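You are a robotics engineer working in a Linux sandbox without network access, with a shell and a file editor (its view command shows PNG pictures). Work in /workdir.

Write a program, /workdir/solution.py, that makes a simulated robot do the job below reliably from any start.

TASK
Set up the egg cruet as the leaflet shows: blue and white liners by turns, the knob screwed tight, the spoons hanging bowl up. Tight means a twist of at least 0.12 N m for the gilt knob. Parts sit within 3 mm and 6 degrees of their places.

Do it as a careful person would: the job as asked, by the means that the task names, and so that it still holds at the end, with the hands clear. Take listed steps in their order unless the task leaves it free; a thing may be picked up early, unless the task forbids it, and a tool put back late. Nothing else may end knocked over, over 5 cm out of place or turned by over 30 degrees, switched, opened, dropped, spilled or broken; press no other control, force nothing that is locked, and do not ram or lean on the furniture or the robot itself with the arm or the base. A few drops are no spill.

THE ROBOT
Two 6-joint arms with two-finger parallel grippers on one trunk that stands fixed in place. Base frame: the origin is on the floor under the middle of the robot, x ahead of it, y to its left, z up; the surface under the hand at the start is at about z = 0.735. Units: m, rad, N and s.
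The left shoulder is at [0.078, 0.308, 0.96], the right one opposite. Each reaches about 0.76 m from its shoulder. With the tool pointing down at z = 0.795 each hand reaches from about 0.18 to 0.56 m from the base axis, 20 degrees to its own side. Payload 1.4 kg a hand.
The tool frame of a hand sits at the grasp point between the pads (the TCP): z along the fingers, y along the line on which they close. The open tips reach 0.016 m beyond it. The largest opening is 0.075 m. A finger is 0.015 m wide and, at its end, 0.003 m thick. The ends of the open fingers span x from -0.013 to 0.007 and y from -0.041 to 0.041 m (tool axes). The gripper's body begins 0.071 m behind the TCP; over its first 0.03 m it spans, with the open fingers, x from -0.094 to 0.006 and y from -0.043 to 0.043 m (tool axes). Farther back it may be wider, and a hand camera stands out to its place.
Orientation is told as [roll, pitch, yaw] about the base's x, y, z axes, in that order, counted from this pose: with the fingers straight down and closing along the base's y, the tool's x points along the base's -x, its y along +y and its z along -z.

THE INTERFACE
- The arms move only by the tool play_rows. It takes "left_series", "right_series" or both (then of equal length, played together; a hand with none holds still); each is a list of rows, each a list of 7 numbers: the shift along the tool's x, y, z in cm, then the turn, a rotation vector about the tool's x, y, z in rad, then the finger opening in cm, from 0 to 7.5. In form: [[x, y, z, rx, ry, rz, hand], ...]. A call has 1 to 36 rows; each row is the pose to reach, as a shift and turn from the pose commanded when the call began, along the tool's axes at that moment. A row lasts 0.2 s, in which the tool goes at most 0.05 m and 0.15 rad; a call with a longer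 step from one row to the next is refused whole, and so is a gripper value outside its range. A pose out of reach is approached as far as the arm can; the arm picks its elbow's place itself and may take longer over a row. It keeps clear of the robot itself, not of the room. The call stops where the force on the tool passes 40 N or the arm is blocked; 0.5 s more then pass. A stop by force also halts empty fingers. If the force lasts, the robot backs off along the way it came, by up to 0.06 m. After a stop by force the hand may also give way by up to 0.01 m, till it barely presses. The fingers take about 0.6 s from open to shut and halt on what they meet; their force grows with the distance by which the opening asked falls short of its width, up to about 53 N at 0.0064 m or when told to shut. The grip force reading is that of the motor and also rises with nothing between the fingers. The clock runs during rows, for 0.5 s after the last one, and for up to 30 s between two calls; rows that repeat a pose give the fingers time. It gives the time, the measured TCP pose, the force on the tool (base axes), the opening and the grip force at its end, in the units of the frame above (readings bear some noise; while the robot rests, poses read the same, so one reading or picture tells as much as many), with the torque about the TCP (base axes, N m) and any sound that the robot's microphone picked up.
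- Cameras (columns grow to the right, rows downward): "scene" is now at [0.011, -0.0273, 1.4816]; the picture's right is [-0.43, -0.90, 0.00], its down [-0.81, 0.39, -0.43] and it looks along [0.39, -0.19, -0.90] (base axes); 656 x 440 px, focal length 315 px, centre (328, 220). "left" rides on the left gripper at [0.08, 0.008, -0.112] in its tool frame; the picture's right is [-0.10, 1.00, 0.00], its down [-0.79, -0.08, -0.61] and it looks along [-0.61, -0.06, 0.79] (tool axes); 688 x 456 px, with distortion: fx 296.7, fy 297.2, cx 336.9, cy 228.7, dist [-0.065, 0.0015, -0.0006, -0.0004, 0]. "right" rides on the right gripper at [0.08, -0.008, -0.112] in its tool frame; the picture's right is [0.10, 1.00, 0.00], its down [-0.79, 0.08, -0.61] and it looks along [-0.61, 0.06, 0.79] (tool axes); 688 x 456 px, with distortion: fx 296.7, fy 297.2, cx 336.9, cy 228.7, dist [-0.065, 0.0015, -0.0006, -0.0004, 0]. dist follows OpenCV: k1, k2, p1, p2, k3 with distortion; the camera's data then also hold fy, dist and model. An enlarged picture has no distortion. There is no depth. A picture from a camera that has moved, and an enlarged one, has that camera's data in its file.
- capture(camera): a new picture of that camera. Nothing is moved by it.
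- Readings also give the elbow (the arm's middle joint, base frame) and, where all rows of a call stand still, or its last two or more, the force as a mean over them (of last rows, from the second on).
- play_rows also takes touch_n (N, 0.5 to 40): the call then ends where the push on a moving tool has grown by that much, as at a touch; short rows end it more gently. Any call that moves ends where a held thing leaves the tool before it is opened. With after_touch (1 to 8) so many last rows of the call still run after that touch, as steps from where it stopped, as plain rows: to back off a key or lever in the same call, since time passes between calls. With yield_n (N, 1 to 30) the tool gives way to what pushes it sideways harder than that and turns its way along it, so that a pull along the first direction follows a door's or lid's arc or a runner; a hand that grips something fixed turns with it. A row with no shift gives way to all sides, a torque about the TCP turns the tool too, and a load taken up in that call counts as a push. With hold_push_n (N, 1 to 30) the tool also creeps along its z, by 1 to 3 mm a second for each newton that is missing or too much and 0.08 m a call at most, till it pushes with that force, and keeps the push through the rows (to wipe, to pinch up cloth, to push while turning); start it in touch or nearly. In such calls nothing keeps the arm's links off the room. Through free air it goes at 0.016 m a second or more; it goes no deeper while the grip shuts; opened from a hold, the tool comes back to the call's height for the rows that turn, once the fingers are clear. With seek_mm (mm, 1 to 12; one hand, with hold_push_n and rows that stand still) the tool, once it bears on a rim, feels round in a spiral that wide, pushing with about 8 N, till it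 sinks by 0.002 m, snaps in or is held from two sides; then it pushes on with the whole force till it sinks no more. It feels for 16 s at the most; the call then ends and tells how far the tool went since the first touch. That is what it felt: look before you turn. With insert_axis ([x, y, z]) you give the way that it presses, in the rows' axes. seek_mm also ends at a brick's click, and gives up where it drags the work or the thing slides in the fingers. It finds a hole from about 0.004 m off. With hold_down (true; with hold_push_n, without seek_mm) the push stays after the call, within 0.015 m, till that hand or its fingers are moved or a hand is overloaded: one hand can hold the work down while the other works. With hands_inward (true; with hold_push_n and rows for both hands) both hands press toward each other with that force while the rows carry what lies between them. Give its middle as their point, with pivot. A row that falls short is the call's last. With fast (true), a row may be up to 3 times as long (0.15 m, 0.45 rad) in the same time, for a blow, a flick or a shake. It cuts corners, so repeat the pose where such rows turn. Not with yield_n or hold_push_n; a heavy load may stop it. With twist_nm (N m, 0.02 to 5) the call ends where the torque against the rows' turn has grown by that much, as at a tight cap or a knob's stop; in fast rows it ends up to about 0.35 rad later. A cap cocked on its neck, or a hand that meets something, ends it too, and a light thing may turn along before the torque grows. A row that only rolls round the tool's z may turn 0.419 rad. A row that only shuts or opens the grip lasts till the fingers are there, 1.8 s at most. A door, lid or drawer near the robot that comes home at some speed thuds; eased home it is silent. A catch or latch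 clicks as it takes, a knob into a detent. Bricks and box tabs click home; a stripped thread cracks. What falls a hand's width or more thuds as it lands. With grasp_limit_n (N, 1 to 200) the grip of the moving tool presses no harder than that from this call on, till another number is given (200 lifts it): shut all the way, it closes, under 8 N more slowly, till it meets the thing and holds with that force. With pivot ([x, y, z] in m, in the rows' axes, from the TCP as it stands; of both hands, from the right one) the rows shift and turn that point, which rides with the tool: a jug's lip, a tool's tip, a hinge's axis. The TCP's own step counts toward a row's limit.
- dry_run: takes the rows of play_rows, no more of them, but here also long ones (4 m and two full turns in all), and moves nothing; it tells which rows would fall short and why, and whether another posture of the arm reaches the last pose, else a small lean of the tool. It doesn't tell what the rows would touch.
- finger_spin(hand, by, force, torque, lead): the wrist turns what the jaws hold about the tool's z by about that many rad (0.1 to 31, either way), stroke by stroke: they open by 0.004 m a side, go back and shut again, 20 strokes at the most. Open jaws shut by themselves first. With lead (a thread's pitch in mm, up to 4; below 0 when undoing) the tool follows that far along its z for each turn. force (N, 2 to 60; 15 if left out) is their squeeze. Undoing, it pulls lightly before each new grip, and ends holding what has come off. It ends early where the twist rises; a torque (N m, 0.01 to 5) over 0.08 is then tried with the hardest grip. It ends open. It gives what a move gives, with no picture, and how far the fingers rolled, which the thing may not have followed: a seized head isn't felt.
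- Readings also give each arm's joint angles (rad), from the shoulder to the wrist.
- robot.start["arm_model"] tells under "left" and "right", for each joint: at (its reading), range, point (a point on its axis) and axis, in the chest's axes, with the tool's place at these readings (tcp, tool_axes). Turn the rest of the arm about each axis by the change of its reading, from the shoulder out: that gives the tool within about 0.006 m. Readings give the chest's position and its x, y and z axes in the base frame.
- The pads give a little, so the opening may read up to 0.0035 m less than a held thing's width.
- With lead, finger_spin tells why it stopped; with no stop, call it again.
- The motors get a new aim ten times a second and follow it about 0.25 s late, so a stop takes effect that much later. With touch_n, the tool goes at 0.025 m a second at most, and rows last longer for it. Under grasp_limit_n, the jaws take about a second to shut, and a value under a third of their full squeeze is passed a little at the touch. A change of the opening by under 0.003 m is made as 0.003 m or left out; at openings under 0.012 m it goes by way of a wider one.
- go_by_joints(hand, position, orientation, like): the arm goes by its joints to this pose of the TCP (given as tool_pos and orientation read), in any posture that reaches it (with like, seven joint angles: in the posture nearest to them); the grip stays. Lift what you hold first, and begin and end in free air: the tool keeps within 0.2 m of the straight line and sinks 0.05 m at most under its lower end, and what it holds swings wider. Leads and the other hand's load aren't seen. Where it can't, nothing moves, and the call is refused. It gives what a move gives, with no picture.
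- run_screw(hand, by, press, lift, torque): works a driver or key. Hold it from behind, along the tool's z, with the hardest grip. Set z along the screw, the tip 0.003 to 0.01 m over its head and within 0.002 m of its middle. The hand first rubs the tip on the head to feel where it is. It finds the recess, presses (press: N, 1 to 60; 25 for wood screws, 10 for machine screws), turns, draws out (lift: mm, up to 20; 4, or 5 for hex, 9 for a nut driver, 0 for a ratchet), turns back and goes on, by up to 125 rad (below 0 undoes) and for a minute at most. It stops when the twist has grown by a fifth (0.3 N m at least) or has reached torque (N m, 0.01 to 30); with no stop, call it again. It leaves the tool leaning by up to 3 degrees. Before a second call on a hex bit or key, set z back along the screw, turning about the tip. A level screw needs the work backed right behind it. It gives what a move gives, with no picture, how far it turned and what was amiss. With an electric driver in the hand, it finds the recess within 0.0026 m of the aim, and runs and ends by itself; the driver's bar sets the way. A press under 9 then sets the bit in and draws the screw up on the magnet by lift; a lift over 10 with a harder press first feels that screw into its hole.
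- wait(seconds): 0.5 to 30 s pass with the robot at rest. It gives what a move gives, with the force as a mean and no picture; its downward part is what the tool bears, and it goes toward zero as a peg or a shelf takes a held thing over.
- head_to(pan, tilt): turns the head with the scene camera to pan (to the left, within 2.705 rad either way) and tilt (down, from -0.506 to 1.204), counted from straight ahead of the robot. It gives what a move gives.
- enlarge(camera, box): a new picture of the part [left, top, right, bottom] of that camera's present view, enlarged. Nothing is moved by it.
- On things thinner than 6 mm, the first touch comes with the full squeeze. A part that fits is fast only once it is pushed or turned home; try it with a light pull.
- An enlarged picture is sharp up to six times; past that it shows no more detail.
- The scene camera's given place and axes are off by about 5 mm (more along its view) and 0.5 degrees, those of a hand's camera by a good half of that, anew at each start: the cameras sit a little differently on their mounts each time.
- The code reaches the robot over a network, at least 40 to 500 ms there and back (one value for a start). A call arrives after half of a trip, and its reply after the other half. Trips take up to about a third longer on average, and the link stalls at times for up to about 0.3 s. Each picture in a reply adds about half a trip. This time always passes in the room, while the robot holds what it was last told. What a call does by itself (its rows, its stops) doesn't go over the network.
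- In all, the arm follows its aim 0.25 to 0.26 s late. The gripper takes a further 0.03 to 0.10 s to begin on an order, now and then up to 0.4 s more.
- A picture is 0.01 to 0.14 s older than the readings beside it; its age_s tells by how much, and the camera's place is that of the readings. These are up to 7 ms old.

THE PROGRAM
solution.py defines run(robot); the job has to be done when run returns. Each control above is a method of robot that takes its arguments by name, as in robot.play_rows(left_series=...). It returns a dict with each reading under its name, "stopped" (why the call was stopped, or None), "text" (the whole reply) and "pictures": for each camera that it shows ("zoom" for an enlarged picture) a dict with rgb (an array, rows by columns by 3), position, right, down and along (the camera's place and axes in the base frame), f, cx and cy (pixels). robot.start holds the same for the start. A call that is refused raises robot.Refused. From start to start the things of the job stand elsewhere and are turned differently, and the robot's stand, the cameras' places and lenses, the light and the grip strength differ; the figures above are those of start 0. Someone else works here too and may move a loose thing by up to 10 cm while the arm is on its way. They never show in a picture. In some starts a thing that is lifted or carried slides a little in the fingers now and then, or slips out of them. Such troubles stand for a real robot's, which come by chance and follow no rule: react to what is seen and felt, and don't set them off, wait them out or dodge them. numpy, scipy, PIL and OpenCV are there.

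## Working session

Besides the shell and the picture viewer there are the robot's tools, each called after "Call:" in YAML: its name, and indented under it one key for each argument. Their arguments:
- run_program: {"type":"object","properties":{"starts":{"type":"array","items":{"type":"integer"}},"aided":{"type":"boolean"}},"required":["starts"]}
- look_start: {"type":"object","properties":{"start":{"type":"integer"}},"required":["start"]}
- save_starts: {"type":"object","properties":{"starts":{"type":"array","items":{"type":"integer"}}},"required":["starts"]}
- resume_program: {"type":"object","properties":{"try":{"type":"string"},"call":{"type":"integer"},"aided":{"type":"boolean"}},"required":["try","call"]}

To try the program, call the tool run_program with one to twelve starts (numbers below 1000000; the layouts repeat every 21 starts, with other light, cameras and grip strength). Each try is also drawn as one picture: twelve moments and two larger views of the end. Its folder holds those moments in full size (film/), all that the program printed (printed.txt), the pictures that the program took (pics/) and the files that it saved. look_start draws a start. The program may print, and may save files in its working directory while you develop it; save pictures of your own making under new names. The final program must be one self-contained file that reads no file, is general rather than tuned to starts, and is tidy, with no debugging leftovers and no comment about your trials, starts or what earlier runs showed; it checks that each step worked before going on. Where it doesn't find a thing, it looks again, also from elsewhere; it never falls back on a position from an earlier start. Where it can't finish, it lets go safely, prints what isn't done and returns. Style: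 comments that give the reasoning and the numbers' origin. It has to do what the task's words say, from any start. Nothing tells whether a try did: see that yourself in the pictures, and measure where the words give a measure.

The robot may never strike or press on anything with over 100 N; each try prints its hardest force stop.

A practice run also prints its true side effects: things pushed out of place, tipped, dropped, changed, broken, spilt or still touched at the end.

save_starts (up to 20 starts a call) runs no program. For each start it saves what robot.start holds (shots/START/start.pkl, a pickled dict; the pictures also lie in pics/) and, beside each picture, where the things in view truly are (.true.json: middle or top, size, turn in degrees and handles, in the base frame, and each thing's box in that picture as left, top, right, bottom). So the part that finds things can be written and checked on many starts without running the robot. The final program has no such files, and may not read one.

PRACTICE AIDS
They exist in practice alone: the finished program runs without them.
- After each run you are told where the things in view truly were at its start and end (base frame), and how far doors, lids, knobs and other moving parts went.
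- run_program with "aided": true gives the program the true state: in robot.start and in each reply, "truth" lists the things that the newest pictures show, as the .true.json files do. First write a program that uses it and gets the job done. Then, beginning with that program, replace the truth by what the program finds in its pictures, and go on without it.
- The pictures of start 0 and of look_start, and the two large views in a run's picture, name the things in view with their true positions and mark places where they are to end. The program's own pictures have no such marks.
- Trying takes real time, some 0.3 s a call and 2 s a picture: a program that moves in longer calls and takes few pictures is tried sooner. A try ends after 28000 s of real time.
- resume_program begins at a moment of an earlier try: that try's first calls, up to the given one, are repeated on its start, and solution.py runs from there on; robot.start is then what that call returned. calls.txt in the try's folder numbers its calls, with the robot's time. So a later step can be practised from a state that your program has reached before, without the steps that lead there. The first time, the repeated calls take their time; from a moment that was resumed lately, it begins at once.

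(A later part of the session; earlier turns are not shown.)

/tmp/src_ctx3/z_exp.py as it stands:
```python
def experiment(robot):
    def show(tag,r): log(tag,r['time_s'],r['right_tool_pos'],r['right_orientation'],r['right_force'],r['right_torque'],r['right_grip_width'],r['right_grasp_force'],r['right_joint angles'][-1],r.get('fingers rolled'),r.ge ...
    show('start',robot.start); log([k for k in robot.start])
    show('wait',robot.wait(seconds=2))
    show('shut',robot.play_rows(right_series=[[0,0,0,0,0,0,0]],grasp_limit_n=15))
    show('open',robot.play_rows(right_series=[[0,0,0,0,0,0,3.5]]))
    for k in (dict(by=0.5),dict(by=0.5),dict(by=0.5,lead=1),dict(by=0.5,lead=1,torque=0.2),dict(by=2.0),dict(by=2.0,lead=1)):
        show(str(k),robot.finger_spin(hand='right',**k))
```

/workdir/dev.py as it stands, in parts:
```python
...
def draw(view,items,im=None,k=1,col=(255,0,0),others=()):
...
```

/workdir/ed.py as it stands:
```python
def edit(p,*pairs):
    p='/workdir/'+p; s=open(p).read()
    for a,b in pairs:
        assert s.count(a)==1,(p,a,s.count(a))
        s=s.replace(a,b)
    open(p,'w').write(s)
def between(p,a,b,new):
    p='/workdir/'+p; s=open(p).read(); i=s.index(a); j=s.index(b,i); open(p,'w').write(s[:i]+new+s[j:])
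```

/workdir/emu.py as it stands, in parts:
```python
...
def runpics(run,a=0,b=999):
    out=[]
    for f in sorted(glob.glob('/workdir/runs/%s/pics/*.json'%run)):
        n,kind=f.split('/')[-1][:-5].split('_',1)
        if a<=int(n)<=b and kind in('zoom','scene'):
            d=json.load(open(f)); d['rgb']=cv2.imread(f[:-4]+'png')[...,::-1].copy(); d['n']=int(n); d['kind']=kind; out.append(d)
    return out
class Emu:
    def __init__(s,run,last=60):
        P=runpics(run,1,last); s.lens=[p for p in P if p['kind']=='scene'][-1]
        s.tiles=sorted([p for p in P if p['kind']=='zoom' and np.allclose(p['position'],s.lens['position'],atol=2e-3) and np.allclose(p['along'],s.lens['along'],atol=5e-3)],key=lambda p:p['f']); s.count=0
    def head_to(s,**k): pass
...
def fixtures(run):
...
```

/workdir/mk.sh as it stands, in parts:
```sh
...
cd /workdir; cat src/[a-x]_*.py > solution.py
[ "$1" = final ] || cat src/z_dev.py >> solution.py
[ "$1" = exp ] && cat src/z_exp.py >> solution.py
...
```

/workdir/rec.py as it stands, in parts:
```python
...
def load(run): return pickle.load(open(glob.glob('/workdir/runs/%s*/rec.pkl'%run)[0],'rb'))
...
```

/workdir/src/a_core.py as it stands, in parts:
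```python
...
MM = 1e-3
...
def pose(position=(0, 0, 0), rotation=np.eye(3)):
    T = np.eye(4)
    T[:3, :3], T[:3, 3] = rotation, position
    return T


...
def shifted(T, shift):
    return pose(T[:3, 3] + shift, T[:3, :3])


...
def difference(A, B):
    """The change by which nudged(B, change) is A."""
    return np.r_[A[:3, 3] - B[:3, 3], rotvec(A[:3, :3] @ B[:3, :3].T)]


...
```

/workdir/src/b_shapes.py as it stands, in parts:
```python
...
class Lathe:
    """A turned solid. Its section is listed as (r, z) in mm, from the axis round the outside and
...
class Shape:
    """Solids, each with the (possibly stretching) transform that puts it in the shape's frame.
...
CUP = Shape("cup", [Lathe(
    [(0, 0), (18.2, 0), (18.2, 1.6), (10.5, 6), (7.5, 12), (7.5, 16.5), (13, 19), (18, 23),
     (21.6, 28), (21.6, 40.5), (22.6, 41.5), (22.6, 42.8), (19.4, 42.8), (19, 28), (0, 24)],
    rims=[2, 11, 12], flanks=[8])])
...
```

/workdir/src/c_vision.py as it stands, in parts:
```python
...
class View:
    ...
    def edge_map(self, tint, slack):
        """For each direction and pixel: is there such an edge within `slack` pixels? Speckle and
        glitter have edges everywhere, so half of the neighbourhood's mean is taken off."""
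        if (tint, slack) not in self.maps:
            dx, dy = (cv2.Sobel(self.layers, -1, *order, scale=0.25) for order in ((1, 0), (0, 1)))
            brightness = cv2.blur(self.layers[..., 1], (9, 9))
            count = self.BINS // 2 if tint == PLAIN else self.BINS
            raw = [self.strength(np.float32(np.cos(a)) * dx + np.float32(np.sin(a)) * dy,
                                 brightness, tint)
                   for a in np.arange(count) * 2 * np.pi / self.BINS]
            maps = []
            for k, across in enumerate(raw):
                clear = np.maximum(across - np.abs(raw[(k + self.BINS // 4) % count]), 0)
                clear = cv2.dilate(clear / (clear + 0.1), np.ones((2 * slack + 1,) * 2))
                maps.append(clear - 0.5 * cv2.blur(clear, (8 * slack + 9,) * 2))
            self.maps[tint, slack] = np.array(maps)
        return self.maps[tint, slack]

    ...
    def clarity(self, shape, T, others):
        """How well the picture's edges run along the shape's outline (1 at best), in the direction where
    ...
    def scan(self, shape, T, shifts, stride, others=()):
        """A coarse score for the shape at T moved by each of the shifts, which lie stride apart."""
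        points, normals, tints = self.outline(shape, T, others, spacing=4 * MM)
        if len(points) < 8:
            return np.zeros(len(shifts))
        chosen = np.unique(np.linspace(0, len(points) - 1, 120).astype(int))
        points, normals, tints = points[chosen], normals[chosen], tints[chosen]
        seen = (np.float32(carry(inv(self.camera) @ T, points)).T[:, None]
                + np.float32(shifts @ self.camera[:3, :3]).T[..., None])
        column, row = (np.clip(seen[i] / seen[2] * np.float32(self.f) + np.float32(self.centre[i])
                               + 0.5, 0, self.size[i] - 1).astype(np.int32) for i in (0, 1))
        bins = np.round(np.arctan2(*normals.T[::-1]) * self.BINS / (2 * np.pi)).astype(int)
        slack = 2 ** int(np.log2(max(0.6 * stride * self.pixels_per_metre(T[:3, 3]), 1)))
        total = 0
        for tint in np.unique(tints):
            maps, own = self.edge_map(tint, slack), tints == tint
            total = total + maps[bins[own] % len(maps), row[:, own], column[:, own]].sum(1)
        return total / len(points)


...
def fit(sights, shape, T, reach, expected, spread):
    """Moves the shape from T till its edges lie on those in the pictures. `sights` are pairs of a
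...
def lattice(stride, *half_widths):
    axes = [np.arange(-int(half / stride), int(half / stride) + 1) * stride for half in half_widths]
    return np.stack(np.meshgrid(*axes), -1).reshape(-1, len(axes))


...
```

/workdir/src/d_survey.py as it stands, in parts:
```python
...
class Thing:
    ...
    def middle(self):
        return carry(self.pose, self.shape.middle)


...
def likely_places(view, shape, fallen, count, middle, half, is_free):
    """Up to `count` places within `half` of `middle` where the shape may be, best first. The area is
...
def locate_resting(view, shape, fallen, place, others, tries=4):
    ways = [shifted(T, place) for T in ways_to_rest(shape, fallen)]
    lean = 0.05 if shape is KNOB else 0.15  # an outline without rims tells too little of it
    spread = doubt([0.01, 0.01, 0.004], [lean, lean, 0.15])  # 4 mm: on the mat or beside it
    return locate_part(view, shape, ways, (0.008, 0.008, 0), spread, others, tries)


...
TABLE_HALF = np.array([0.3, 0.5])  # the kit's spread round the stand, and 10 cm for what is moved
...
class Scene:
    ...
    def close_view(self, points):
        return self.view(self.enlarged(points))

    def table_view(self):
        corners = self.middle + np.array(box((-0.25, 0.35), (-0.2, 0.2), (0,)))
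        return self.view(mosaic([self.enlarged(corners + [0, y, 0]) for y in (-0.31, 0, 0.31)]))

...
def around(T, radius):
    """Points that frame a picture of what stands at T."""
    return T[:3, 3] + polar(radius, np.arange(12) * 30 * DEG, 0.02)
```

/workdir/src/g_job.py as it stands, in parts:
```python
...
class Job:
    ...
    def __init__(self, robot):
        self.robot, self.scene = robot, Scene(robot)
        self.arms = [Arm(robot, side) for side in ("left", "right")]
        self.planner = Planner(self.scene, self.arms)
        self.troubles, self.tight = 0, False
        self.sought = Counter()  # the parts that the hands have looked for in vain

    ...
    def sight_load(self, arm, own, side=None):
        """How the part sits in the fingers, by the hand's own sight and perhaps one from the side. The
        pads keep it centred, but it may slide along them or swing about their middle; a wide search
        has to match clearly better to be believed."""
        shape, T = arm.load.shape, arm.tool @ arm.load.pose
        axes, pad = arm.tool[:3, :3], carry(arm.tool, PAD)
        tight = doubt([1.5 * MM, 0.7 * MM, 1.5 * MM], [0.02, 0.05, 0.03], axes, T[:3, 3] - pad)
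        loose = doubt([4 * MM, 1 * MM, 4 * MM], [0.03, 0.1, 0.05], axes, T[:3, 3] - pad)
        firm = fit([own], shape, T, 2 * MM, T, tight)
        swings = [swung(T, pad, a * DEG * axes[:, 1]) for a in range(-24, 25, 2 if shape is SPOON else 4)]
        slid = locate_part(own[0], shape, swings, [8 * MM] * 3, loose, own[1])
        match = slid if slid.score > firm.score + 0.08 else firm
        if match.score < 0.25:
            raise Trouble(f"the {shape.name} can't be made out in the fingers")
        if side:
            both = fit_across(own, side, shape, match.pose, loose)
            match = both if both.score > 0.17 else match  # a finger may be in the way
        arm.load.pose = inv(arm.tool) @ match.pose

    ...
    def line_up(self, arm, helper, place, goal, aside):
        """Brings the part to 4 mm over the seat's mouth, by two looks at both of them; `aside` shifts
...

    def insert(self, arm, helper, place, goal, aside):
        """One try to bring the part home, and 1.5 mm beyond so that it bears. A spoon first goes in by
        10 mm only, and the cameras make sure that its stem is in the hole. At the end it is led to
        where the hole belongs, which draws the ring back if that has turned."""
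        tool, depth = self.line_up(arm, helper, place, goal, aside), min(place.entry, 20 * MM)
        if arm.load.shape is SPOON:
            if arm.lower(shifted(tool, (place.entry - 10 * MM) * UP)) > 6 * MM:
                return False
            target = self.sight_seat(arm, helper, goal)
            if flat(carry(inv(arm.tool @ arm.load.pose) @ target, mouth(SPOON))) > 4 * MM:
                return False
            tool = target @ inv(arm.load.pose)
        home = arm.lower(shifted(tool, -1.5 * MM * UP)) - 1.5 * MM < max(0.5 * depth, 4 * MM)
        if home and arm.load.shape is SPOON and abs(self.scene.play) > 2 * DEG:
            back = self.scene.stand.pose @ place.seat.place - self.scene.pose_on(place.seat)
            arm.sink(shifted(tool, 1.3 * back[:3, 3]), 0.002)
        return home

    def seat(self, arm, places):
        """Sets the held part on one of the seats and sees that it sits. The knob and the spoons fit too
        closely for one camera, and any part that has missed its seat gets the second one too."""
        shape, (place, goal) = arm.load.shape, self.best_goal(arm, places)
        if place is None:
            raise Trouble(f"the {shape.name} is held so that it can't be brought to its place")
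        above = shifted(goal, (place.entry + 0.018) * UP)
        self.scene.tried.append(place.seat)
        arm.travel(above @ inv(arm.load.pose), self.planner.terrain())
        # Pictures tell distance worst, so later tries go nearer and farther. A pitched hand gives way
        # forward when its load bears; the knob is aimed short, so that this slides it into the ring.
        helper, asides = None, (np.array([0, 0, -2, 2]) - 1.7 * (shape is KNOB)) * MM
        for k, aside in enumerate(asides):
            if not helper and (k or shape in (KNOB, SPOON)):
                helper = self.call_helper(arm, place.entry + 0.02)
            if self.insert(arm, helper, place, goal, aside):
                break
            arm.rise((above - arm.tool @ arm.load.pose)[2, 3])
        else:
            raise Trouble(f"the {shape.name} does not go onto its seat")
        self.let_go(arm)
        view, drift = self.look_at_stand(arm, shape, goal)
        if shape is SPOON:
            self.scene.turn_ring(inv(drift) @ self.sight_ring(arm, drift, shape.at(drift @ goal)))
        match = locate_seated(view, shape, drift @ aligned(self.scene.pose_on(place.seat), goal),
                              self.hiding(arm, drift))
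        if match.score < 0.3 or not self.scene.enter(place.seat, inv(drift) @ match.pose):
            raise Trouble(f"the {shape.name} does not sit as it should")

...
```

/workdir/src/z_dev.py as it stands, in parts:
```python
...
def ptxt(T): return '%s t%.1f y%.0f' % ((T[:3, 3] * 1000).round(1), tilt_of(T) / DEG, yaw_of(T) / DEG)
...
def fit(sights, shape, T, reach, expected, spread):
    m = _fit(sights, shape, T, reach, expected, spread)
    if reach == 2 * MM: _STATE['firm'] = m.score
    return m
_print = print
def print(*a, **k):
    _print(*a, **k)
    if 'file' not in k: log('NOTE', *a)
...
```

```bash
cd /workdir && python - <<'E'
from ed import *
edit('src/g_job.py', ('''        firm = fit([own], shape, T, 2 * MM, T, tight)
''', '''        firm = max((fit([own], shape, shifted(T, axes @ shift), 1.2 * MM, T, tight)  # mirror images mislead one fit
                    for shift in lattice(1.5 * MM, 2 * MM, 0, 2 * MM)), key=lambda match: match.score)
'''),
('''    def insert(self, arm, helper, place, goal, aside):''', '''    def insert(self, arm, helper, place, goal, tool):'''),
('''        tool, depth = self.line_up(arm, helper, place, goal, aside), min(place.entry, 20 * MM)
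''', '''        depth = min(place.entry, 20 * MM)
'''),
('''        closely for one camera, and any part that has missed its seat gets the second one too."""''',
 '''        closely for one camera. Any part that has missed its seat, or seems to have slid in the fingers,
        gets the second one too."""'''),
('''            if self.insert(arm, helper, place, goal, aside):
                break
''', '''            held, tool = arm.load.pose, self.line_up(arm, helper, place, goal, aside)
            doubtful = not (k or helper) and np.linalg.norm(difference(arm.load.pose, held)[:3]) > 3.5 * MM
            if not doubtful and self.insert(arm, helper, place, goal, tool):
                break
'''))
edit('src/c_vision.py', ("            self.maps[tint, slack] = np.array(maps)\n", "            self.maps[tint, slack] = np.int8(np.round(100 * np.array(maps)))\n"),
 ("        return total / len(points)", "        return total / (100 * len(points))"),
 ('''        """For each direction and pixel: is there such an edge within `slack` pixels? Speckle and
        glitter have edges everywhere, so half of the neighbourhood's mean is taken off."""''',
  '''        """For each direction and pixel, in percent: is there such an edge within `slack` pixels? Speckle
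        and glitter have edges everywhere, so half of the neighbourhood's mean is taken off."""'''))
edit('src/z_dev.py', ("    if reach == 2 * MM: _STATE['firm'] = m.score\n", "    if reach == 2 * MM: _STATE['firm'] = m.score\n    if reach == 1.2 * MM:\n        _STATE['firm'] = max(m.score, _STATE['firm'] if _STATE.get('fT') is expected else 0); _STATE['fT'] = expected\n"))
edit('emu.py', ("    def __init__(s,run,last=60):\n        P=runpics(run,1,last); s.lens=[p for p in P if p['kind']=='scene'][-1]\n",
 "    def __init__(s,run,last=60,first=0):\n        P=runpics(run,1,min(last,60)); s.lens=[p for p in P if p['kind']=='scene'][-1]\n        if first: P=runpics(run,first,last)\n"))
E
./mk.sh; cat dev.py | head -30; cat > t47.py <<'E'
from emu import *
run = '029_start11'; sc = fixtures(run); sc.robot = Emu(run, 226, 208)
table = sc.table_view(); place = np.array([0.332, 0.116, 0]) + np.r_[sc.stand.pose[:2, 3] - [0.421, -0.103], sc.middle[2] - 3 * MM]
near = sc.close_view(around(pose(place), 0.07)); ims = []
print(place)
for name, shape in (('old', CUP), ('new', Shape('cup', [Lathe(CUP.pieces[0][0].section / MM, rims=[2, 11, 12], flanks=[2, 3, 4, 6, 7, 8])]))):
    ps = likely_places(table, shape, True, 12, sc.middle + [0.05, 0, -3 * MM], TABLE_HALF, lambda p: True)
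    print(name, [(p[:2] * 1000).round() for p in ps])
    for v in (table, near):
        m = locate_resting(v, shape, True, place, []); print('%.2f' % m.score, ptxt(m.pose), 'clar %.2f' % v.clarity(shape, m.pose, []))
    ims.append(draw(near, [(shape, m.pose)], np.uint8(near.layers[..., :3]).copy()))
cv2.imwrite('pics/r.png', np.hstack(ims)[..., ::-1])
E
OMP_NUM_THREADS=1 python t47.py
```

```text
2174 solution.py
import glob,pickle,json,time,sys
for f in sorted(glob.glob('/workdir/src/[a-x]_*.py')): exec(compile(open(f).read(),f,'exec'))
from vis import grid,loadpic
np.set_printoptions(precision=4,suppress=True,linewidth=170)
def draw(view,items,im=None,k=1,col=(255,0,0),others=()):
    if im is None:
        im=np.clip(view.layers[...,:3],0,255).astype(np.uint8)
        if k!=1: im=cv2.resize(im,None,fx=k,fy=k,interpolation=cv2.INTER_CUBIC)
        im=np.ascontiguousarray(im)
    for shape,T in items:
        P,N,t=view.outline(shape,T,others)
        for p in (view.pixels(carry(T,P))+0.5)*k-0.5: cv2.circle(im,(int(round(p[0]*16)),int(round(p[1]*16))),12,col,-1,cv2.LINE_AA,4)
    return im
def crop(view,im,P,half,k=1,out=300):
    p=(view.pixels(P)+0.5)*k; h=int(half*view.pixels_per_metre(P)*k)
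    return cv2.resize(cv2.getRectSubPix(im,(2*h,2*h),(float(p[0]),float(p[1]))),(out,out),interpolation=cv2.INTER_AREA if 2*h>out else cv2.INTER_CUBIC)
def ptxt(T): return '%s tilt %.1f yaw %.1f'%((T[:3,3]*1000).round(1),tilt_of(T)/DEG,yaw_of(T)/DEG)
[0.3305 0.1239 0.7411]
old [array([655.,  -2.]), array([ 447., -450.]), array([595., 332.]), array([419., -10.]), array([ 323., -430.]), array([443., -18.]), array([335.,  10.]), array([ 391., -296.]), array([467., 160.]), array([ 767., -288.]), array([ 427., -430.]), array([763.,  98.])]
0.24 [322.1 107.7 760. ] tilt 85.5 yaw 90.1 clar 0.05
0.15 [301.  132.7 759.7] tilt 83.9 yaw -22.5 clar 0.02
new [array([ 447., -450.]), array([335.,  10.]), array([415., -10.]), array([655.,  -2.]), array([ 391., -292.]), array([ 323., -430.]), array([495., 176.]), array([455., -22.]), array([ 339., -450.]), array([595., 332.]), array([ 427., -430.]), array([ 451., -362.])]
0.26 [329.7 132.  784.5] tilt 177.0 yaw -180.0 clar 0.10
0.13 [330.4 130.8 784. ] tilt 178.9 yaw -180.0 clar 0.04
```

View /workdir/pics/r.png

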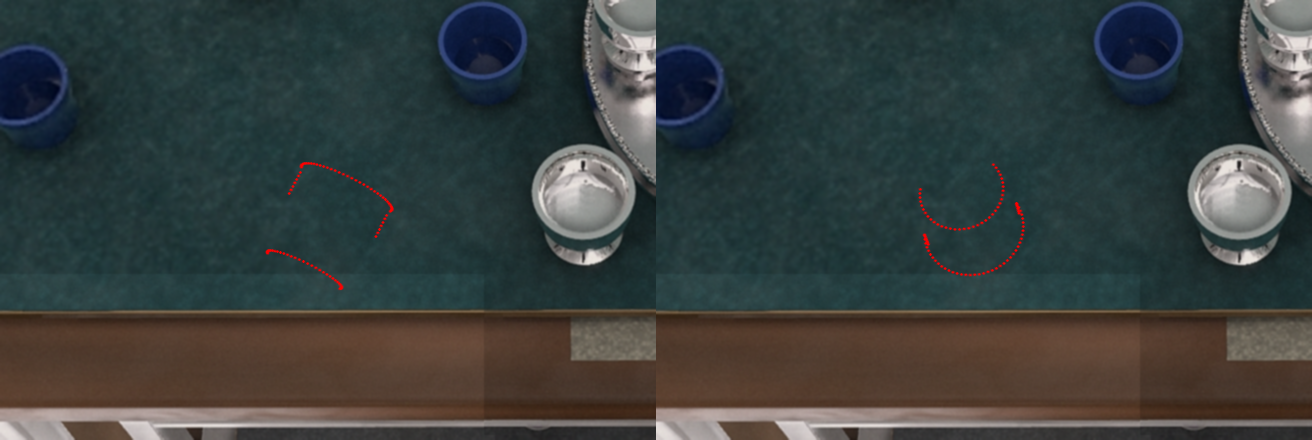

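```bash
cd /workdir && wc -l src/* && cat t47.py && ls runs | tail -20 && cat mk.sh
```

```text
   181 src/a_core.py
   245 src/b_shapes.py
   286 src/c_vision.py
   377 src/d_survey.py
   250 src/e_arm.py
   208 src/f_plan.py
   515 src/g_job.py
   112 src/z_dev.py
    37 src/z_exp.py
  2211 total
from emu import *
run = '029_start11'; sc = fixtures(run); sc.robot = Emu(run, 226, 208)
table = sc.table_view(); place = np.array([0.332, 0.116, 0]) + np.r_[sc.stand.pose[:2, 3] - [0.421, -0.103], sc.middle[2] - 3 * MM]
near = sc.close_view(around(pose(place), 0.07)); ims = []
print(place)
for name, shape in (('old', CUP), ('new', Shape('cup', [Lathe(CUP.pieces[0][0].section / MM, rims=[2, 11, 12], flanks=[2, 3, 4, 6, 7, 8])]))):
    ps = likely_places(table, shape, True, 12, sc.middle + [0.05, 0, -3 * MM], TABLE_HALF, lambda p: True)
    print(name, [(p[:2] * 1000).round() for p in ps])
    for v in (table, near):
        m = locate_resting(v, shape, True, place, []); print('%.2f' % m.score, ptxt(m.pose), 'clar %.2f' % v.clarity(shape, m.pose, []))
    ims.append(draw(near, [(shape, m.pose)], np.uint8(near.layers[..., :3]).copy()))
cv2.imwrite('pics/r.png', np.hstack(ims)[..., ::-1])
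025_start5
026_start1
026_start2
026_start6
026_start8
027_start1
027_start6
027_start8
028_start1
028_start2
028_start6
028_start8
029_start10
029_start11
029_start13
029_start16
029_start17
029_start19
029_start7
029_start9
#!/bin/bash
cd /workdir; cat src/[a-x]_*.py > solution.py
[ "$1" = final ] || cat src/z_dev.py >> solution.py
[ "$1" = exp ] && cat src/z_exp.py >> solution.py
python -m py_compile solution.py; wc -l solution.py
```

```bash
cd /workdir && cat src/a_core.py src/b_shapes.py
```

```text
from collections import Counter, namedtuple
from contextlib import suppress
from copy import copy
from functools import cache, cached_property
from itertools import product

import cv2
import numpy as np
from scipy.linalg import eigvalsh
from scipy.optimize import least_squares, linear_sum_assignment
from scipy.spatial import ConvexHull, cKDTree
from scipy.spatial.transform import Rotation

MM = 1e-3
DEG = np.pi / 180
UP = np.array([0.0, 0.0, 1.0])
FINGERS_DOWN = np.diag([-1.0, 1.0, -1.0])  # the tool's axes at orientation [0, 0, 0]


class Trouble(Exception):
    """A step did not work out; the text says what was seen or felt."""


class NotFound(Trouble):
    """A part that is needed has not been seen anywhere."""


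# ---------------------------------------------------------------- poses (4 x 4 matrices)

def pose(position=(0, 0, 0), rotation=np.eye(3)):
    T = np.eye(4)
    T[:3, :3], T[:3, 3] = rotation, position
    return T


def turn(rotvec):
    return Rotation.from_rotvec(np.array(rotvec, float)).as_matrix()


def rotvec(R):
    return Rotation.from_matrix(np.array(R)).as_rotvec()


def inv(T):
    return np.linalg.inv(T)


def carry(T, points):
    """The points of a frame, told in the frame that T is told in."""
    return np.asarray(points) @ T[:3, :3].T + T[:3, 3]


def shifted(T, shift):
    return pose(T[:3, 3] + shift, T[:3, :3])


def nudged(T, change):
    """T after a shift change[:3] and a turn change[3:] about its own origin, in outer axes."""
    return pose(T[:3, 3] + change[:3], turn(change[3:]) @ T[:3, :3])


def swung(T, point, rotvec_):
    """T turned about an axis through the point, in outer axes."""
    return pose(point, turn(rotvec_)) @ shifted(T, -point)


def difference(A, B):
    """The change by which nudged(B, change) is A."""
    return np.r_[A[:3, 3] - B[:3, 3], rotvec(A[:3, :3] @ B[:3, :3].T)]


def tilt_of(T):
    return float(np.arccos(np.clip(T[2, 2], -1, 1)))


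def yaw_of(T):
    return float(np.arctan2(T[1, 0], T[0, 0]))


def wrap(angle, period=2 * np.pi):
    return (angle + period / 2) % period - period / 2


def leaning(yaw, pitch):
    """Tool axes that close level, face along yaw and point that way by pitch."""
    return turn(yaw * UP) @ turn([0, -pitch, 0]) @ FINGERS_DOWN


def aligned(T, like):
    """T turned about its own axis to the turn that `like` has."""
    return T @ spun(yaw_of(inv(T) @ like))[0]


def polar(radius, angle, z=0.0):
    return np.stack(np.broadcast_arrays(radius * np.cos(angle), radius * np.sin(angle), z), -1)


def flat(vector):
    return np.linalg.norm(np.asarray(vector)[..., :2], axis=-1)


def unit(vector):
    return vector / np.linalg.norm(vector, axis=-1, keepdims=True)


def spun(angles):
    """Poses turned about z by each of the angles."""
    T = np.tile(np.eye(4), (np.size(angles), 1, 1))
    T[:, :3, :3] = turn(np.outer(angles, UP))
    return T


def angle_about(axis, u, v):
    """The turn about the axis that brings u into line with v."""
    return np.arctan2(np.cross(u, v) @ axis, np.sum(u * v, -1) - (u @ axis) * (v @ axis))


# ---------------------------------------------------------------- the arm's kinematics

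class Chain:
    """One arm as robot.start["arm_model"] gives it; works on many postures at once. The joints are
    a swivel, three parallel hinges, a side hinge and a roll whose axis meets that of the last."""

    JOINTS = [0, 1, 3, 4, 5, 6]  # the third of the seven listed joints does not move

    def __init__(self, start, side, offsets=0.0, footing=np.eye(4)):
        model = start["arm_model"][side]
        chest = footing @ pose(start["chest position"], np.array(start["chest axes"]).T)
        self.zero = np.array(model["at"])[self.JOINTS] - offsets
        self.low, self.high = np.array(model["range"])[self.JOINTS].T
        self.points = carry(chest, np.array(model["point"])[self.JOINTS])
        axes = np.array(model["axis"])[self.JOINTS] @ chest[:3, :3].T
        self.axes = axes / np.linalg.norm(axes, axis=1, keepdims=True)
        self.tool = chest @ pose(model["tcp"], turn(rotvec(np.array(model["tool_axes"]).T)))

    def forward(self, q):
        q = np.atleast_2d(q)
        T = np.tile(np.eye(4), (len(q), 1, 1))
        for axis, point, angle in zip(self.axes, self.points, (q - self.zero).T):
            joint = np.tile(np.eye(4), (len(q), 1, 1))
            joint[:, :3, :3] = turn(angle[:, None] * axis)
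            joint[:, :3, 3] = point - joint[:, :3, :3] @ point
            T = T @ joint
        return T @ self.tool

    def postures(self, goals, spare=0.0):
        """The elbow-up posture for each goal, with the arm at least `spare` (m) short of being straight,
        and how much farther it might reach."""
        swivel, hinge, _, _, side, roll = self.axes
        base, shoulder, elbow, wrist, on_side, on_roll = self.points
        centre = on_roll + roll * ((on_side - on_roll) @ roll)
        motion = np.reshape(goals, (-1, 4, 4)) @ inv(self.tool)
        moved = motion[:, :3, :3] @ centre + motion[:, :3, 3]
        q0 = angle_about(swivel, np.cross(hinge, UP), moved - base)
        back = turn(-q0[:, None] * swivel)
        R, moved = back @ motion[:, :3, :3], (back @ (moved - base)[..., None])[..., 0] + base
        # Only the side hinge can take the roll axis out of the plane of the three hinges.
        way = np.sign(np.cross(side, roll) @ hinge)
        q4 = way * (np.arcsin(np.clip(R @ roll @ hinge, -1, 1)) - np.arcsin(roll @ hinge))
        bent = turn(q4[:, None] * side)
        pitch = angle_about(hinge, bent @ roll, R @ roll)
        q5 = angle_about(roll, hinge @ R, hinge @ bent)
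        span = moved - turn(pitch[:, None] * hinge) @ (centre - wrist) - shoulder
        upper, lower = (np.linalg.norm(np.cross(v, hinge)) for v in (elbow - shoulder, wrist - elbow))
        distance = np.linalg.norm(np.cross(span, hinge), axis=1)
        longest = upper + lower - spare
        cosine = (np.minimum(distance, longest) ** 2 - upper ** 2 - lower ** 2) / (2 * upper * lower)
        bend = np.arccos(np.clip(cosine, -1, 1)) - angle_about(hinge, elbow - shoulder, wrist - elbow)
        q1 = angle_about(hinge, elbow - shoulder + turn(bend[:, None] * hinge) @ (wrist - elbow), span)
        q = self.zero + np.c_[q0, q1, bend, pitch - q1 - bend, q4, q5]
        return wrap(q - (self.low + self.high) / 2) + (self.low + self.high) / 2, longest - distance

    def inverse(self, goals):
        """The posture for each goal, or the nearest one that the joints allow, and the reserve (m) to
        the end of reach or of a joint's range (below 0: the goal is missed)."""
        q, farther = self.postures(goals, 4 * MM)  # the joints get too quick where the arm is straight
        low, high = self.low + 0.02, np.tile(self.high - 0.02, (len(q), 1))
        # Unless the hand is rolled aside, its camera meets the forearm before the wrist's range ends.
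        high[:, 3] = np.minimum(high[:, 3], 1.36 + 0.25 * q[:, 5] ** 2)
        to_stop = 0.15 * np.minimum(q - low, high - q).min(1)  # 0.15 m: about the hand's length
        return np.clip(q, low, high), np.minimum(farther, to_stop)


# ---------------------------------------------------------------- solids that shapes are made of

PLAIN, GILT, DARK = range(3)  # an edge is any change of colour, the end of gilt or the end of black


def along(a, b, spacing):
    """The middles of equal stretches from a to b, none longer than spacing."""
    count = int(np.ceil(np.linalg.norm(b - a) / spacing))
    return a + (np.arange(count)[:, None] + 0.5) / count * (b - a)


class Lathe:
    """A turned solid. Its section is listed as (r, z) in mm, from the axis round the outside and
    back. Pictures show the circles of the corners `rims`, the sides of the faces `flanks`, and the
    corners `contours` where they are on the silhouette. Gilt solids show their whole silhouette."""

    CELL = 0.2 * MM

    def __init__(self, section, rims=(), flanks=(), contours=None, tint=PLAIN):
        self.section, self.tint = np.array(section, float) * MM, tint
        run = np.diff(self.section, axis=0)
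        self.normals = run[:, ::-1] * [1, -1] / np.linalg.norm(run, axis=1, keepdims=True)
        self.rims, self.flanks = rims, range(len(run)) if tint == GILT else flanks
        self.contours = contours or range(1, len(run) if tint == GILT else 0)
        self.low, self.high = self.section[:, 1].min(), self.section[:, 1].max()
        self.radius = self.section[:, 0].max()
        cells = np.round((self.section - [0, self.low]) / self.CELL).astype(np.int32)
        self.filled = cv2.fillPoly(np.zeros(cells.max(0)[::-1] + 2, np.uint8), [cells], 1)

    def surface(self, spacing):
        rings = np.vstack([along(a, b, spacing) for a, b in zip(self.section, self.section[1:])]
                          + [self.section])
        return np.vstack([polar(r, np.linspace(0, 2 * np.pi, int(7 * r / spacing) + 2), z)
                          for r, z in rings])

    def edges(self, eye, spacing):
        """Points on the edges seen from eye, the edges' directions and the outward normals."""
        bearing, found = np.arctan2(eye[1], eye[0]), [np.zeros((0, 9))]
        for i in (*self.rims, *self.contours):
            (r, z), faces = self.section[i], self.normals[[i - 1, i % len(self.normals)]]
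            count = int(np.clip(2 * np.pi * r / spacing, 16, 160))
            angle = bearing + np.arange(count) * 2 * np.pi / count
            if i in self.contours:  # on the silhouette one face is turned to the eye, one away
                front = [np.sum(polar(a, angle, b) * (eye - polar(r, angle, z)), 1) > 0
                         for a, b in faces]
                angle = angle[front[0] != front[1]]
            out = faces.sum(0) / np.linalg.norm(faces.sum(0))
            found.append(np.c_[polar(r, angle, z), polar(1, angle + np.pi / 2),
                               polar(out[0], angle, out[1])])
        for i in self.flanks:
            a, b = self.normals[i]
            r, z = along(*self.section[i:i + 2], spacing).T
            cosine = (a * r + b * (z - eye[2])) / (a * flat(eye) + 1e-12)  # where sight grazes
            r, z, cosine = (v[np.abs(cosine) < 0.97] for v in (r, z, cosine))
            for angle in (bearing + np.arccos(cosine), bearing - np.arccos(cosine)):
                found.append(np.c_[polar(r, angle, z), polar(-b, angle, a), polar(a, angle, b)])
        return np.split(np.vstack(found), 3, axis=1)

    def hides(self, points, eye):
        ray = eye - points
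        with np.errstate(all="ignore"):  # the stretch of each ray inside the bounding cylinder
            ends = (np.array([[self.low], [self.high]]) - points[:, 2]) / ray[:, 2]
            middle = -np.sum(points[:, :2] * ray[:, :2], 1) / flat(ray) ** 2
            half = np.sqrt(middle ** 2 + (self.radius ** 2 - flat(points) ** 2) / flat(ray) ** 2)
            first = np.maximum(np.maximum(ends.min(0), middle - half), 0)
            last = np.minimum(np.minimum(ends.max(0), middle + half), 1)
        hidden = first < last
        steps = np.linspace(first[hidden], last[hidden], 40, axis=1)[..., None]
        inside = points[hidden, None] + steps * ray[hidden, None]
        hidden[hidden] = self.filled[np.round((inside[..., 2] - self.low) / self.CELL).astype(int),
                                     np.round(flat(inside) / self.CELL).astype(int)].any(1)
        return hidden


class Block:
    """A convex solid round the given corners (mm). Pictures show the `lines`: (from, to, outward)."""

    def __init__(self, corners, lines=(), tint=PLAIN):
        self.corners, self.tint = np.array(corners, float) * MM, tint
        self.hull = ConvexHull(self.corners)
        self.lines = np.reshape(lines, (-1, 3, 3)) * [[MM], [MM], [1]]

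    def surface(self, spacing):
        points = [self.corners]
        for a, b, c in self.corners[self.hull.simplices]:
            count = int(max(map(np.linalg.norm, (b - a, c - a, c - b))) / spacing) + 1
            i, j = np.tril_indices(count + 1)
            points.append(a + (np.outer(i, b - a) + np.outer(j, c - b)) / count)
        return np.vstack(points)

    def edges(self, eye, spacing):
        found = [np.r_[point, b - a, out] for a, b, out in self.lines
                 for point in along(a, b, spacing)]
        return np.split(np.reshape(found, (-1, 9)), 3, axis=1)

    def hides(self, points, eye):
        normals, offsets = self.hull.equations[:, :3], self.hull.equations[:, 3]
        rise = (eye - points) @ normals.T + 1e-12
        crossing = -(points @ normals.T + offsets) / rise
        first = np.where(rise < 0, crossing, 0).max(1, initial=0)
        return first < np.where(rise > 0, crossing, 1).min(1, initial=1)


def box(xs, ys, zs):
    return [(x, y, z) for x in xs for y in ys for z in zs]


class Shape:
    """Solids, each with the (possibly stretching) transform that puts it in the shape's frame.
    grain: how far the true outline may stray from theirs."""

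    def __init__(self, name, pieces, grain=0.4 * MM):
        self.name, self.grain = name, grain
        self.pieces = [p if isinstance(p, tuple) else (p, np.eye(4)) for p in pieces]

    @cached_property
    def cloud(self):
        return self.surface(1.5 * MM)

    @cached_property
    def middle(self):
        return self.cloud.mean(0)

    def surface(self, spacing):
        points = np.vstack([carry(T, solid.surface(spacing)) for solid, T in self.pieces])
        return points[np.unique(np.round(points / (0.7 * spacing)), axis=0, return_index=True)[1]]

    def at(self, T):
        return [(solid, T @ place) for solid, place in self.pieces]


# ---------------------------------------------------------------- the things of the job
# All sizes are in mm, measured on pictures from several sides and rounded. Each thing's frame has
# its origin in the middle of its foot and z up its axis; the stand's origin is on top of its plate.

MAT, TABLE = -16 * MM, -24 * MM  # their heights, from the top of the plate
PEG_PLACES = [pose(polar(78 * MM, (30 + 60 * k) * DEG)) for k in range(6)]
HOLE_PLACES = list(spun(np.arange(6) * 60 * DEG) @ pose([-40 * MM, 0, 0]))  # x points inward

PLATE = Lathe([(0, -16), (110.5, -16), (110.5, -8), (104, 1.2), (101, 0), (0, 0)], rims=[3])
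POST = Lathe([(0, 0), (20, 0), (19, 3), (7, 13), (10, 35), (7, 72), (13, 83), (13, 85), (7, 85),
              (7, 91), (3, 91), (3, 101), (0, 101)])
PEG = Lathe([(0, 2), (3.5, 2), (3.5, 10.5), (2.5, 12), (0, 12)], contours=[2, 3], tint=GILT)
STAND = Shape("stand", [PLATE, POST] + [(PEG, place) for place in PEG_PLACES])

CUP = Shape("cup", [Lathe(
    [(0, 0), (18.2, 0), (18.2, 1.6), (10.5, 6), (7.5, 12), (7.5, 16.5), (13, 19), (18, 23),
     (21.6, 28), (21.6, 40.5), (22.6, 41.5), (22.6, 42.8), (19.4, 42.8), (19, 28), (0, 24)],
    rims=[2, 11, 12], flanks=[8])])
LINER = Lathe([(0, 0), (17.2, 1.3), (17.9, 20.6), (20, 24.8), (20.6, 34.8), (18.2, 34.8), (16, 4),
               (0, 3)], rims=[1, 4, 5], flanks=[1, 2, 3])
BLUE_LINER, WHITE_LINER = Shape("blue liner", [LINER]), Shape("white liner", [LINER])

DISC = Lathe([(0, 0), (50, 0.9), (49.8, 5), (14, 5), (14, 18.8), (8.4, 18.8), (8.4, 6), (0, 6)],
             rims=[1, 2, 4, 5])
HOLE = Lathe([(0, 4), (3.4, 4), (3.4, 5), (0, 5)], rims=[2])
RING_DISC, RING_HOLES = Shape("ring", [DISC]), Shape("ring", [(HOLE, place) for place in HOLE_PLACES])
RING = Shape("ring", RING_DISC.pieces + RING_HOLES.pieces)

BORE = Lathe([(0, 0), (3.4, 0), (3.4, 0.5), (0, 0.5)], rims=[1])
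DOME = [(11.4, 17.9), (13.1, 21.3), (13.1, 32.6), (10.8, 36.6), (6.1, 39.1), (0, 40.7)]
KNOB = Shape("knob", [BORE, Lathe([(0, 0), (7, 0), (7.6, 0.9), (7.6, 13.9), *DOME], tint=GILT)],
             grain=0.9 * MM)  # it is fluted
# On the post the knob's stem stands before its own mirror image, so only the head has an outline.
KNOB_HEAD = Shape("knob", [Lathe([(0, 17.9), *DOME], tint=GILT)], KNOB.grain)

# The tip mirrors whatever lies behind it, so the outline is that of the stem and the collar.
HANDLE = Lathe([(0, 0), (2.4, 3.6), (2.4, 7.6), (2.15, 12), (2.15, 72), (6.25, 72), (6.25, 74),
                (2.55, 77.2), (2.55, 80.6), (0, 80.6)], rims=[6, 7], flanks=[1, 2, 3], contours=[5])
BOWL = Lathe([(0, 0), (3.9, 0.5), (7.2, 1.6), (9.4, 2.8), (11, 3.9), (11, 4.5), (0, 4.5)], tint=GILT)
SPOON = Shape("spoon", [HANDLE, (BOWL, pose(np.array([2.2, 0, 95.3]) * MM,  # a dish drawn out long
                                            [[0, 0, -1], [0, 1, 0], [1.43, 0, 0]]))])


def border(corners):
    """The sides of a flat face as lines of a Block."""
    corners = np.array(corners, float)
    return [(a, b, a + b - 2 * corners.mean(0)) for a, b in zip(corners, np.roll(corners, 1, 0))]


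SLOT_PLACES = [pose([0, (k - 2.5) * 50 * MM, 0]) for k in range(6)]
RACK = Shape("rack", [Block(
    box((-14, 14), (-139, 139), (0, 46)),
    border([(-14, -139, 46), (-14, 139, 46), (14, 139, 46), (14, -139, 46)])
    + [((-14, -139, 0), (-14, 139, 0), (-1, 0, 0))])]
    + [(HOLE, shifted(place, 41 * MM * UP)) for place in SLOT_PLACES])
FULL_RACK = Shape("rack", RACK.pieces + [piece for slot in SLOT_PLACES for piece in SPOON.at(slot)])
LEAFLET = Shape("leaflet", [(Block(
    box((0, 3), (-214, 214), (0, 303)),
    border([(0, -214, 0), (0, 214, 0), (0, 214, 303), (0, -214, 303)])),
    pose(rotation=turn([0, 40 * DEG, 0])))])

# The leaflet's steps, in its order. A seat is a pose on the stand and the depth over which the part
# slides onto it. The knob's seat is where its thread starts.
Seat = namedtuple("Seat", "shape place entry")
STEPS = [
    [Seat(CUP, place, 12 * MM) for place in PEG_PLACES],
    [Seat((BLUE_LINER, WHITE_LINER)[k % 2], shifted(place, 24 * MM * UP), 19 * MM)
     for k, place in enumerate(PEG_PLACES)],
    [Seat(RING, pose(85 * MM * UP), 16 * MM)],
    [Seat(KNOB, pose(97 * MM * UP), 5 * MM)],
    [Seat(SPOON, shifted(place, 18 * MM * UP), 72 * MM) for place in HOLE_PLACES],
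]
SEATS = sum(STEPS, [])
KIT = Counter(seat.shape for seat in SEATS)


# ---------------------------------------------------------------- the hand, in its tool frame

def finger(way):
    """One finger (way: 1 or -1 along y) with the jaws shut; its lines are the outline that the
    hand's camera sees round the tip."""
    corners = [(x, way * y, z) for z, back, thick in ((16, -5, 3), (0, -17, 5), (-12, -26, 7))
               for x in (back, 7) for y in (0, thick)]
    lines = [((3.6, 0, 14.9), (-5.5, 0, 14.4), (0, -1, 0)), ((-5.5, 0, 14.4), (-24.7, 0, -10), (0, -1, 0)),
             ((5, 0.3, 16.7), (5, 2.3, 16.7), (0, 0, 1)), ((7, 2.4, 13), (7, 6.2, -8), (0, 1, 0))]
    root = [(x, way * y, z) for z, back, thick in ((-12, -26, 7), (-58, -82, 30))
            for x in (back, 6) for y in (0, thick)]
    return Block(corners), Block(root), Block(box((0, 1), (0, 1), (-90, -91)), np.array(lines) * [1, way, 1], DARK)


FINGERS = {way: finger(way) for way in (1, -1)}
PALM = [Block(box((-94, 6), (-52, 52), (-100, -60))),
        (Lathe([(0, -260), (42, -260), (42, -190), (31, -170), (31, -100), (0, -100)]),
         pose([-44 * MM, 0, 0])),  # the gripper's motor and the wrist, round the roll axis
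        Block(box((-15, 70), (-18, 18), (-138, -112))),  # the camera's bracket
        Block(box((62, 114), (-30, 30), (-146, -100)))]  # the camera, on either hand


@cache
def hand_shape(millimetres):
    """The hand with its jaws open by so many mm."""
    return Shape("hand", PALM + [(block, pose([0, way * millimetres * MM / 2, 0]))
                                 for way in FINGERS for block in FINGERS[way][:2]])


def finger_lines(opening):
    return Shape("fingers", [(FINGERS[way][2], pose([0, way * opening / 2, 0])) for way in FINGERS])


# The robot's own deck and the foot of an arm, in the base frame.
DECK = Shape("deck", [Block(box((-100, 165), (-420, 420), (850, 860)))]
             + [(Lathe([(0, 860), (48, 860), (48, 1000), (0, 1000)]), pose([0.06, y, 0])) for y in (0.3, -0.3)])
```

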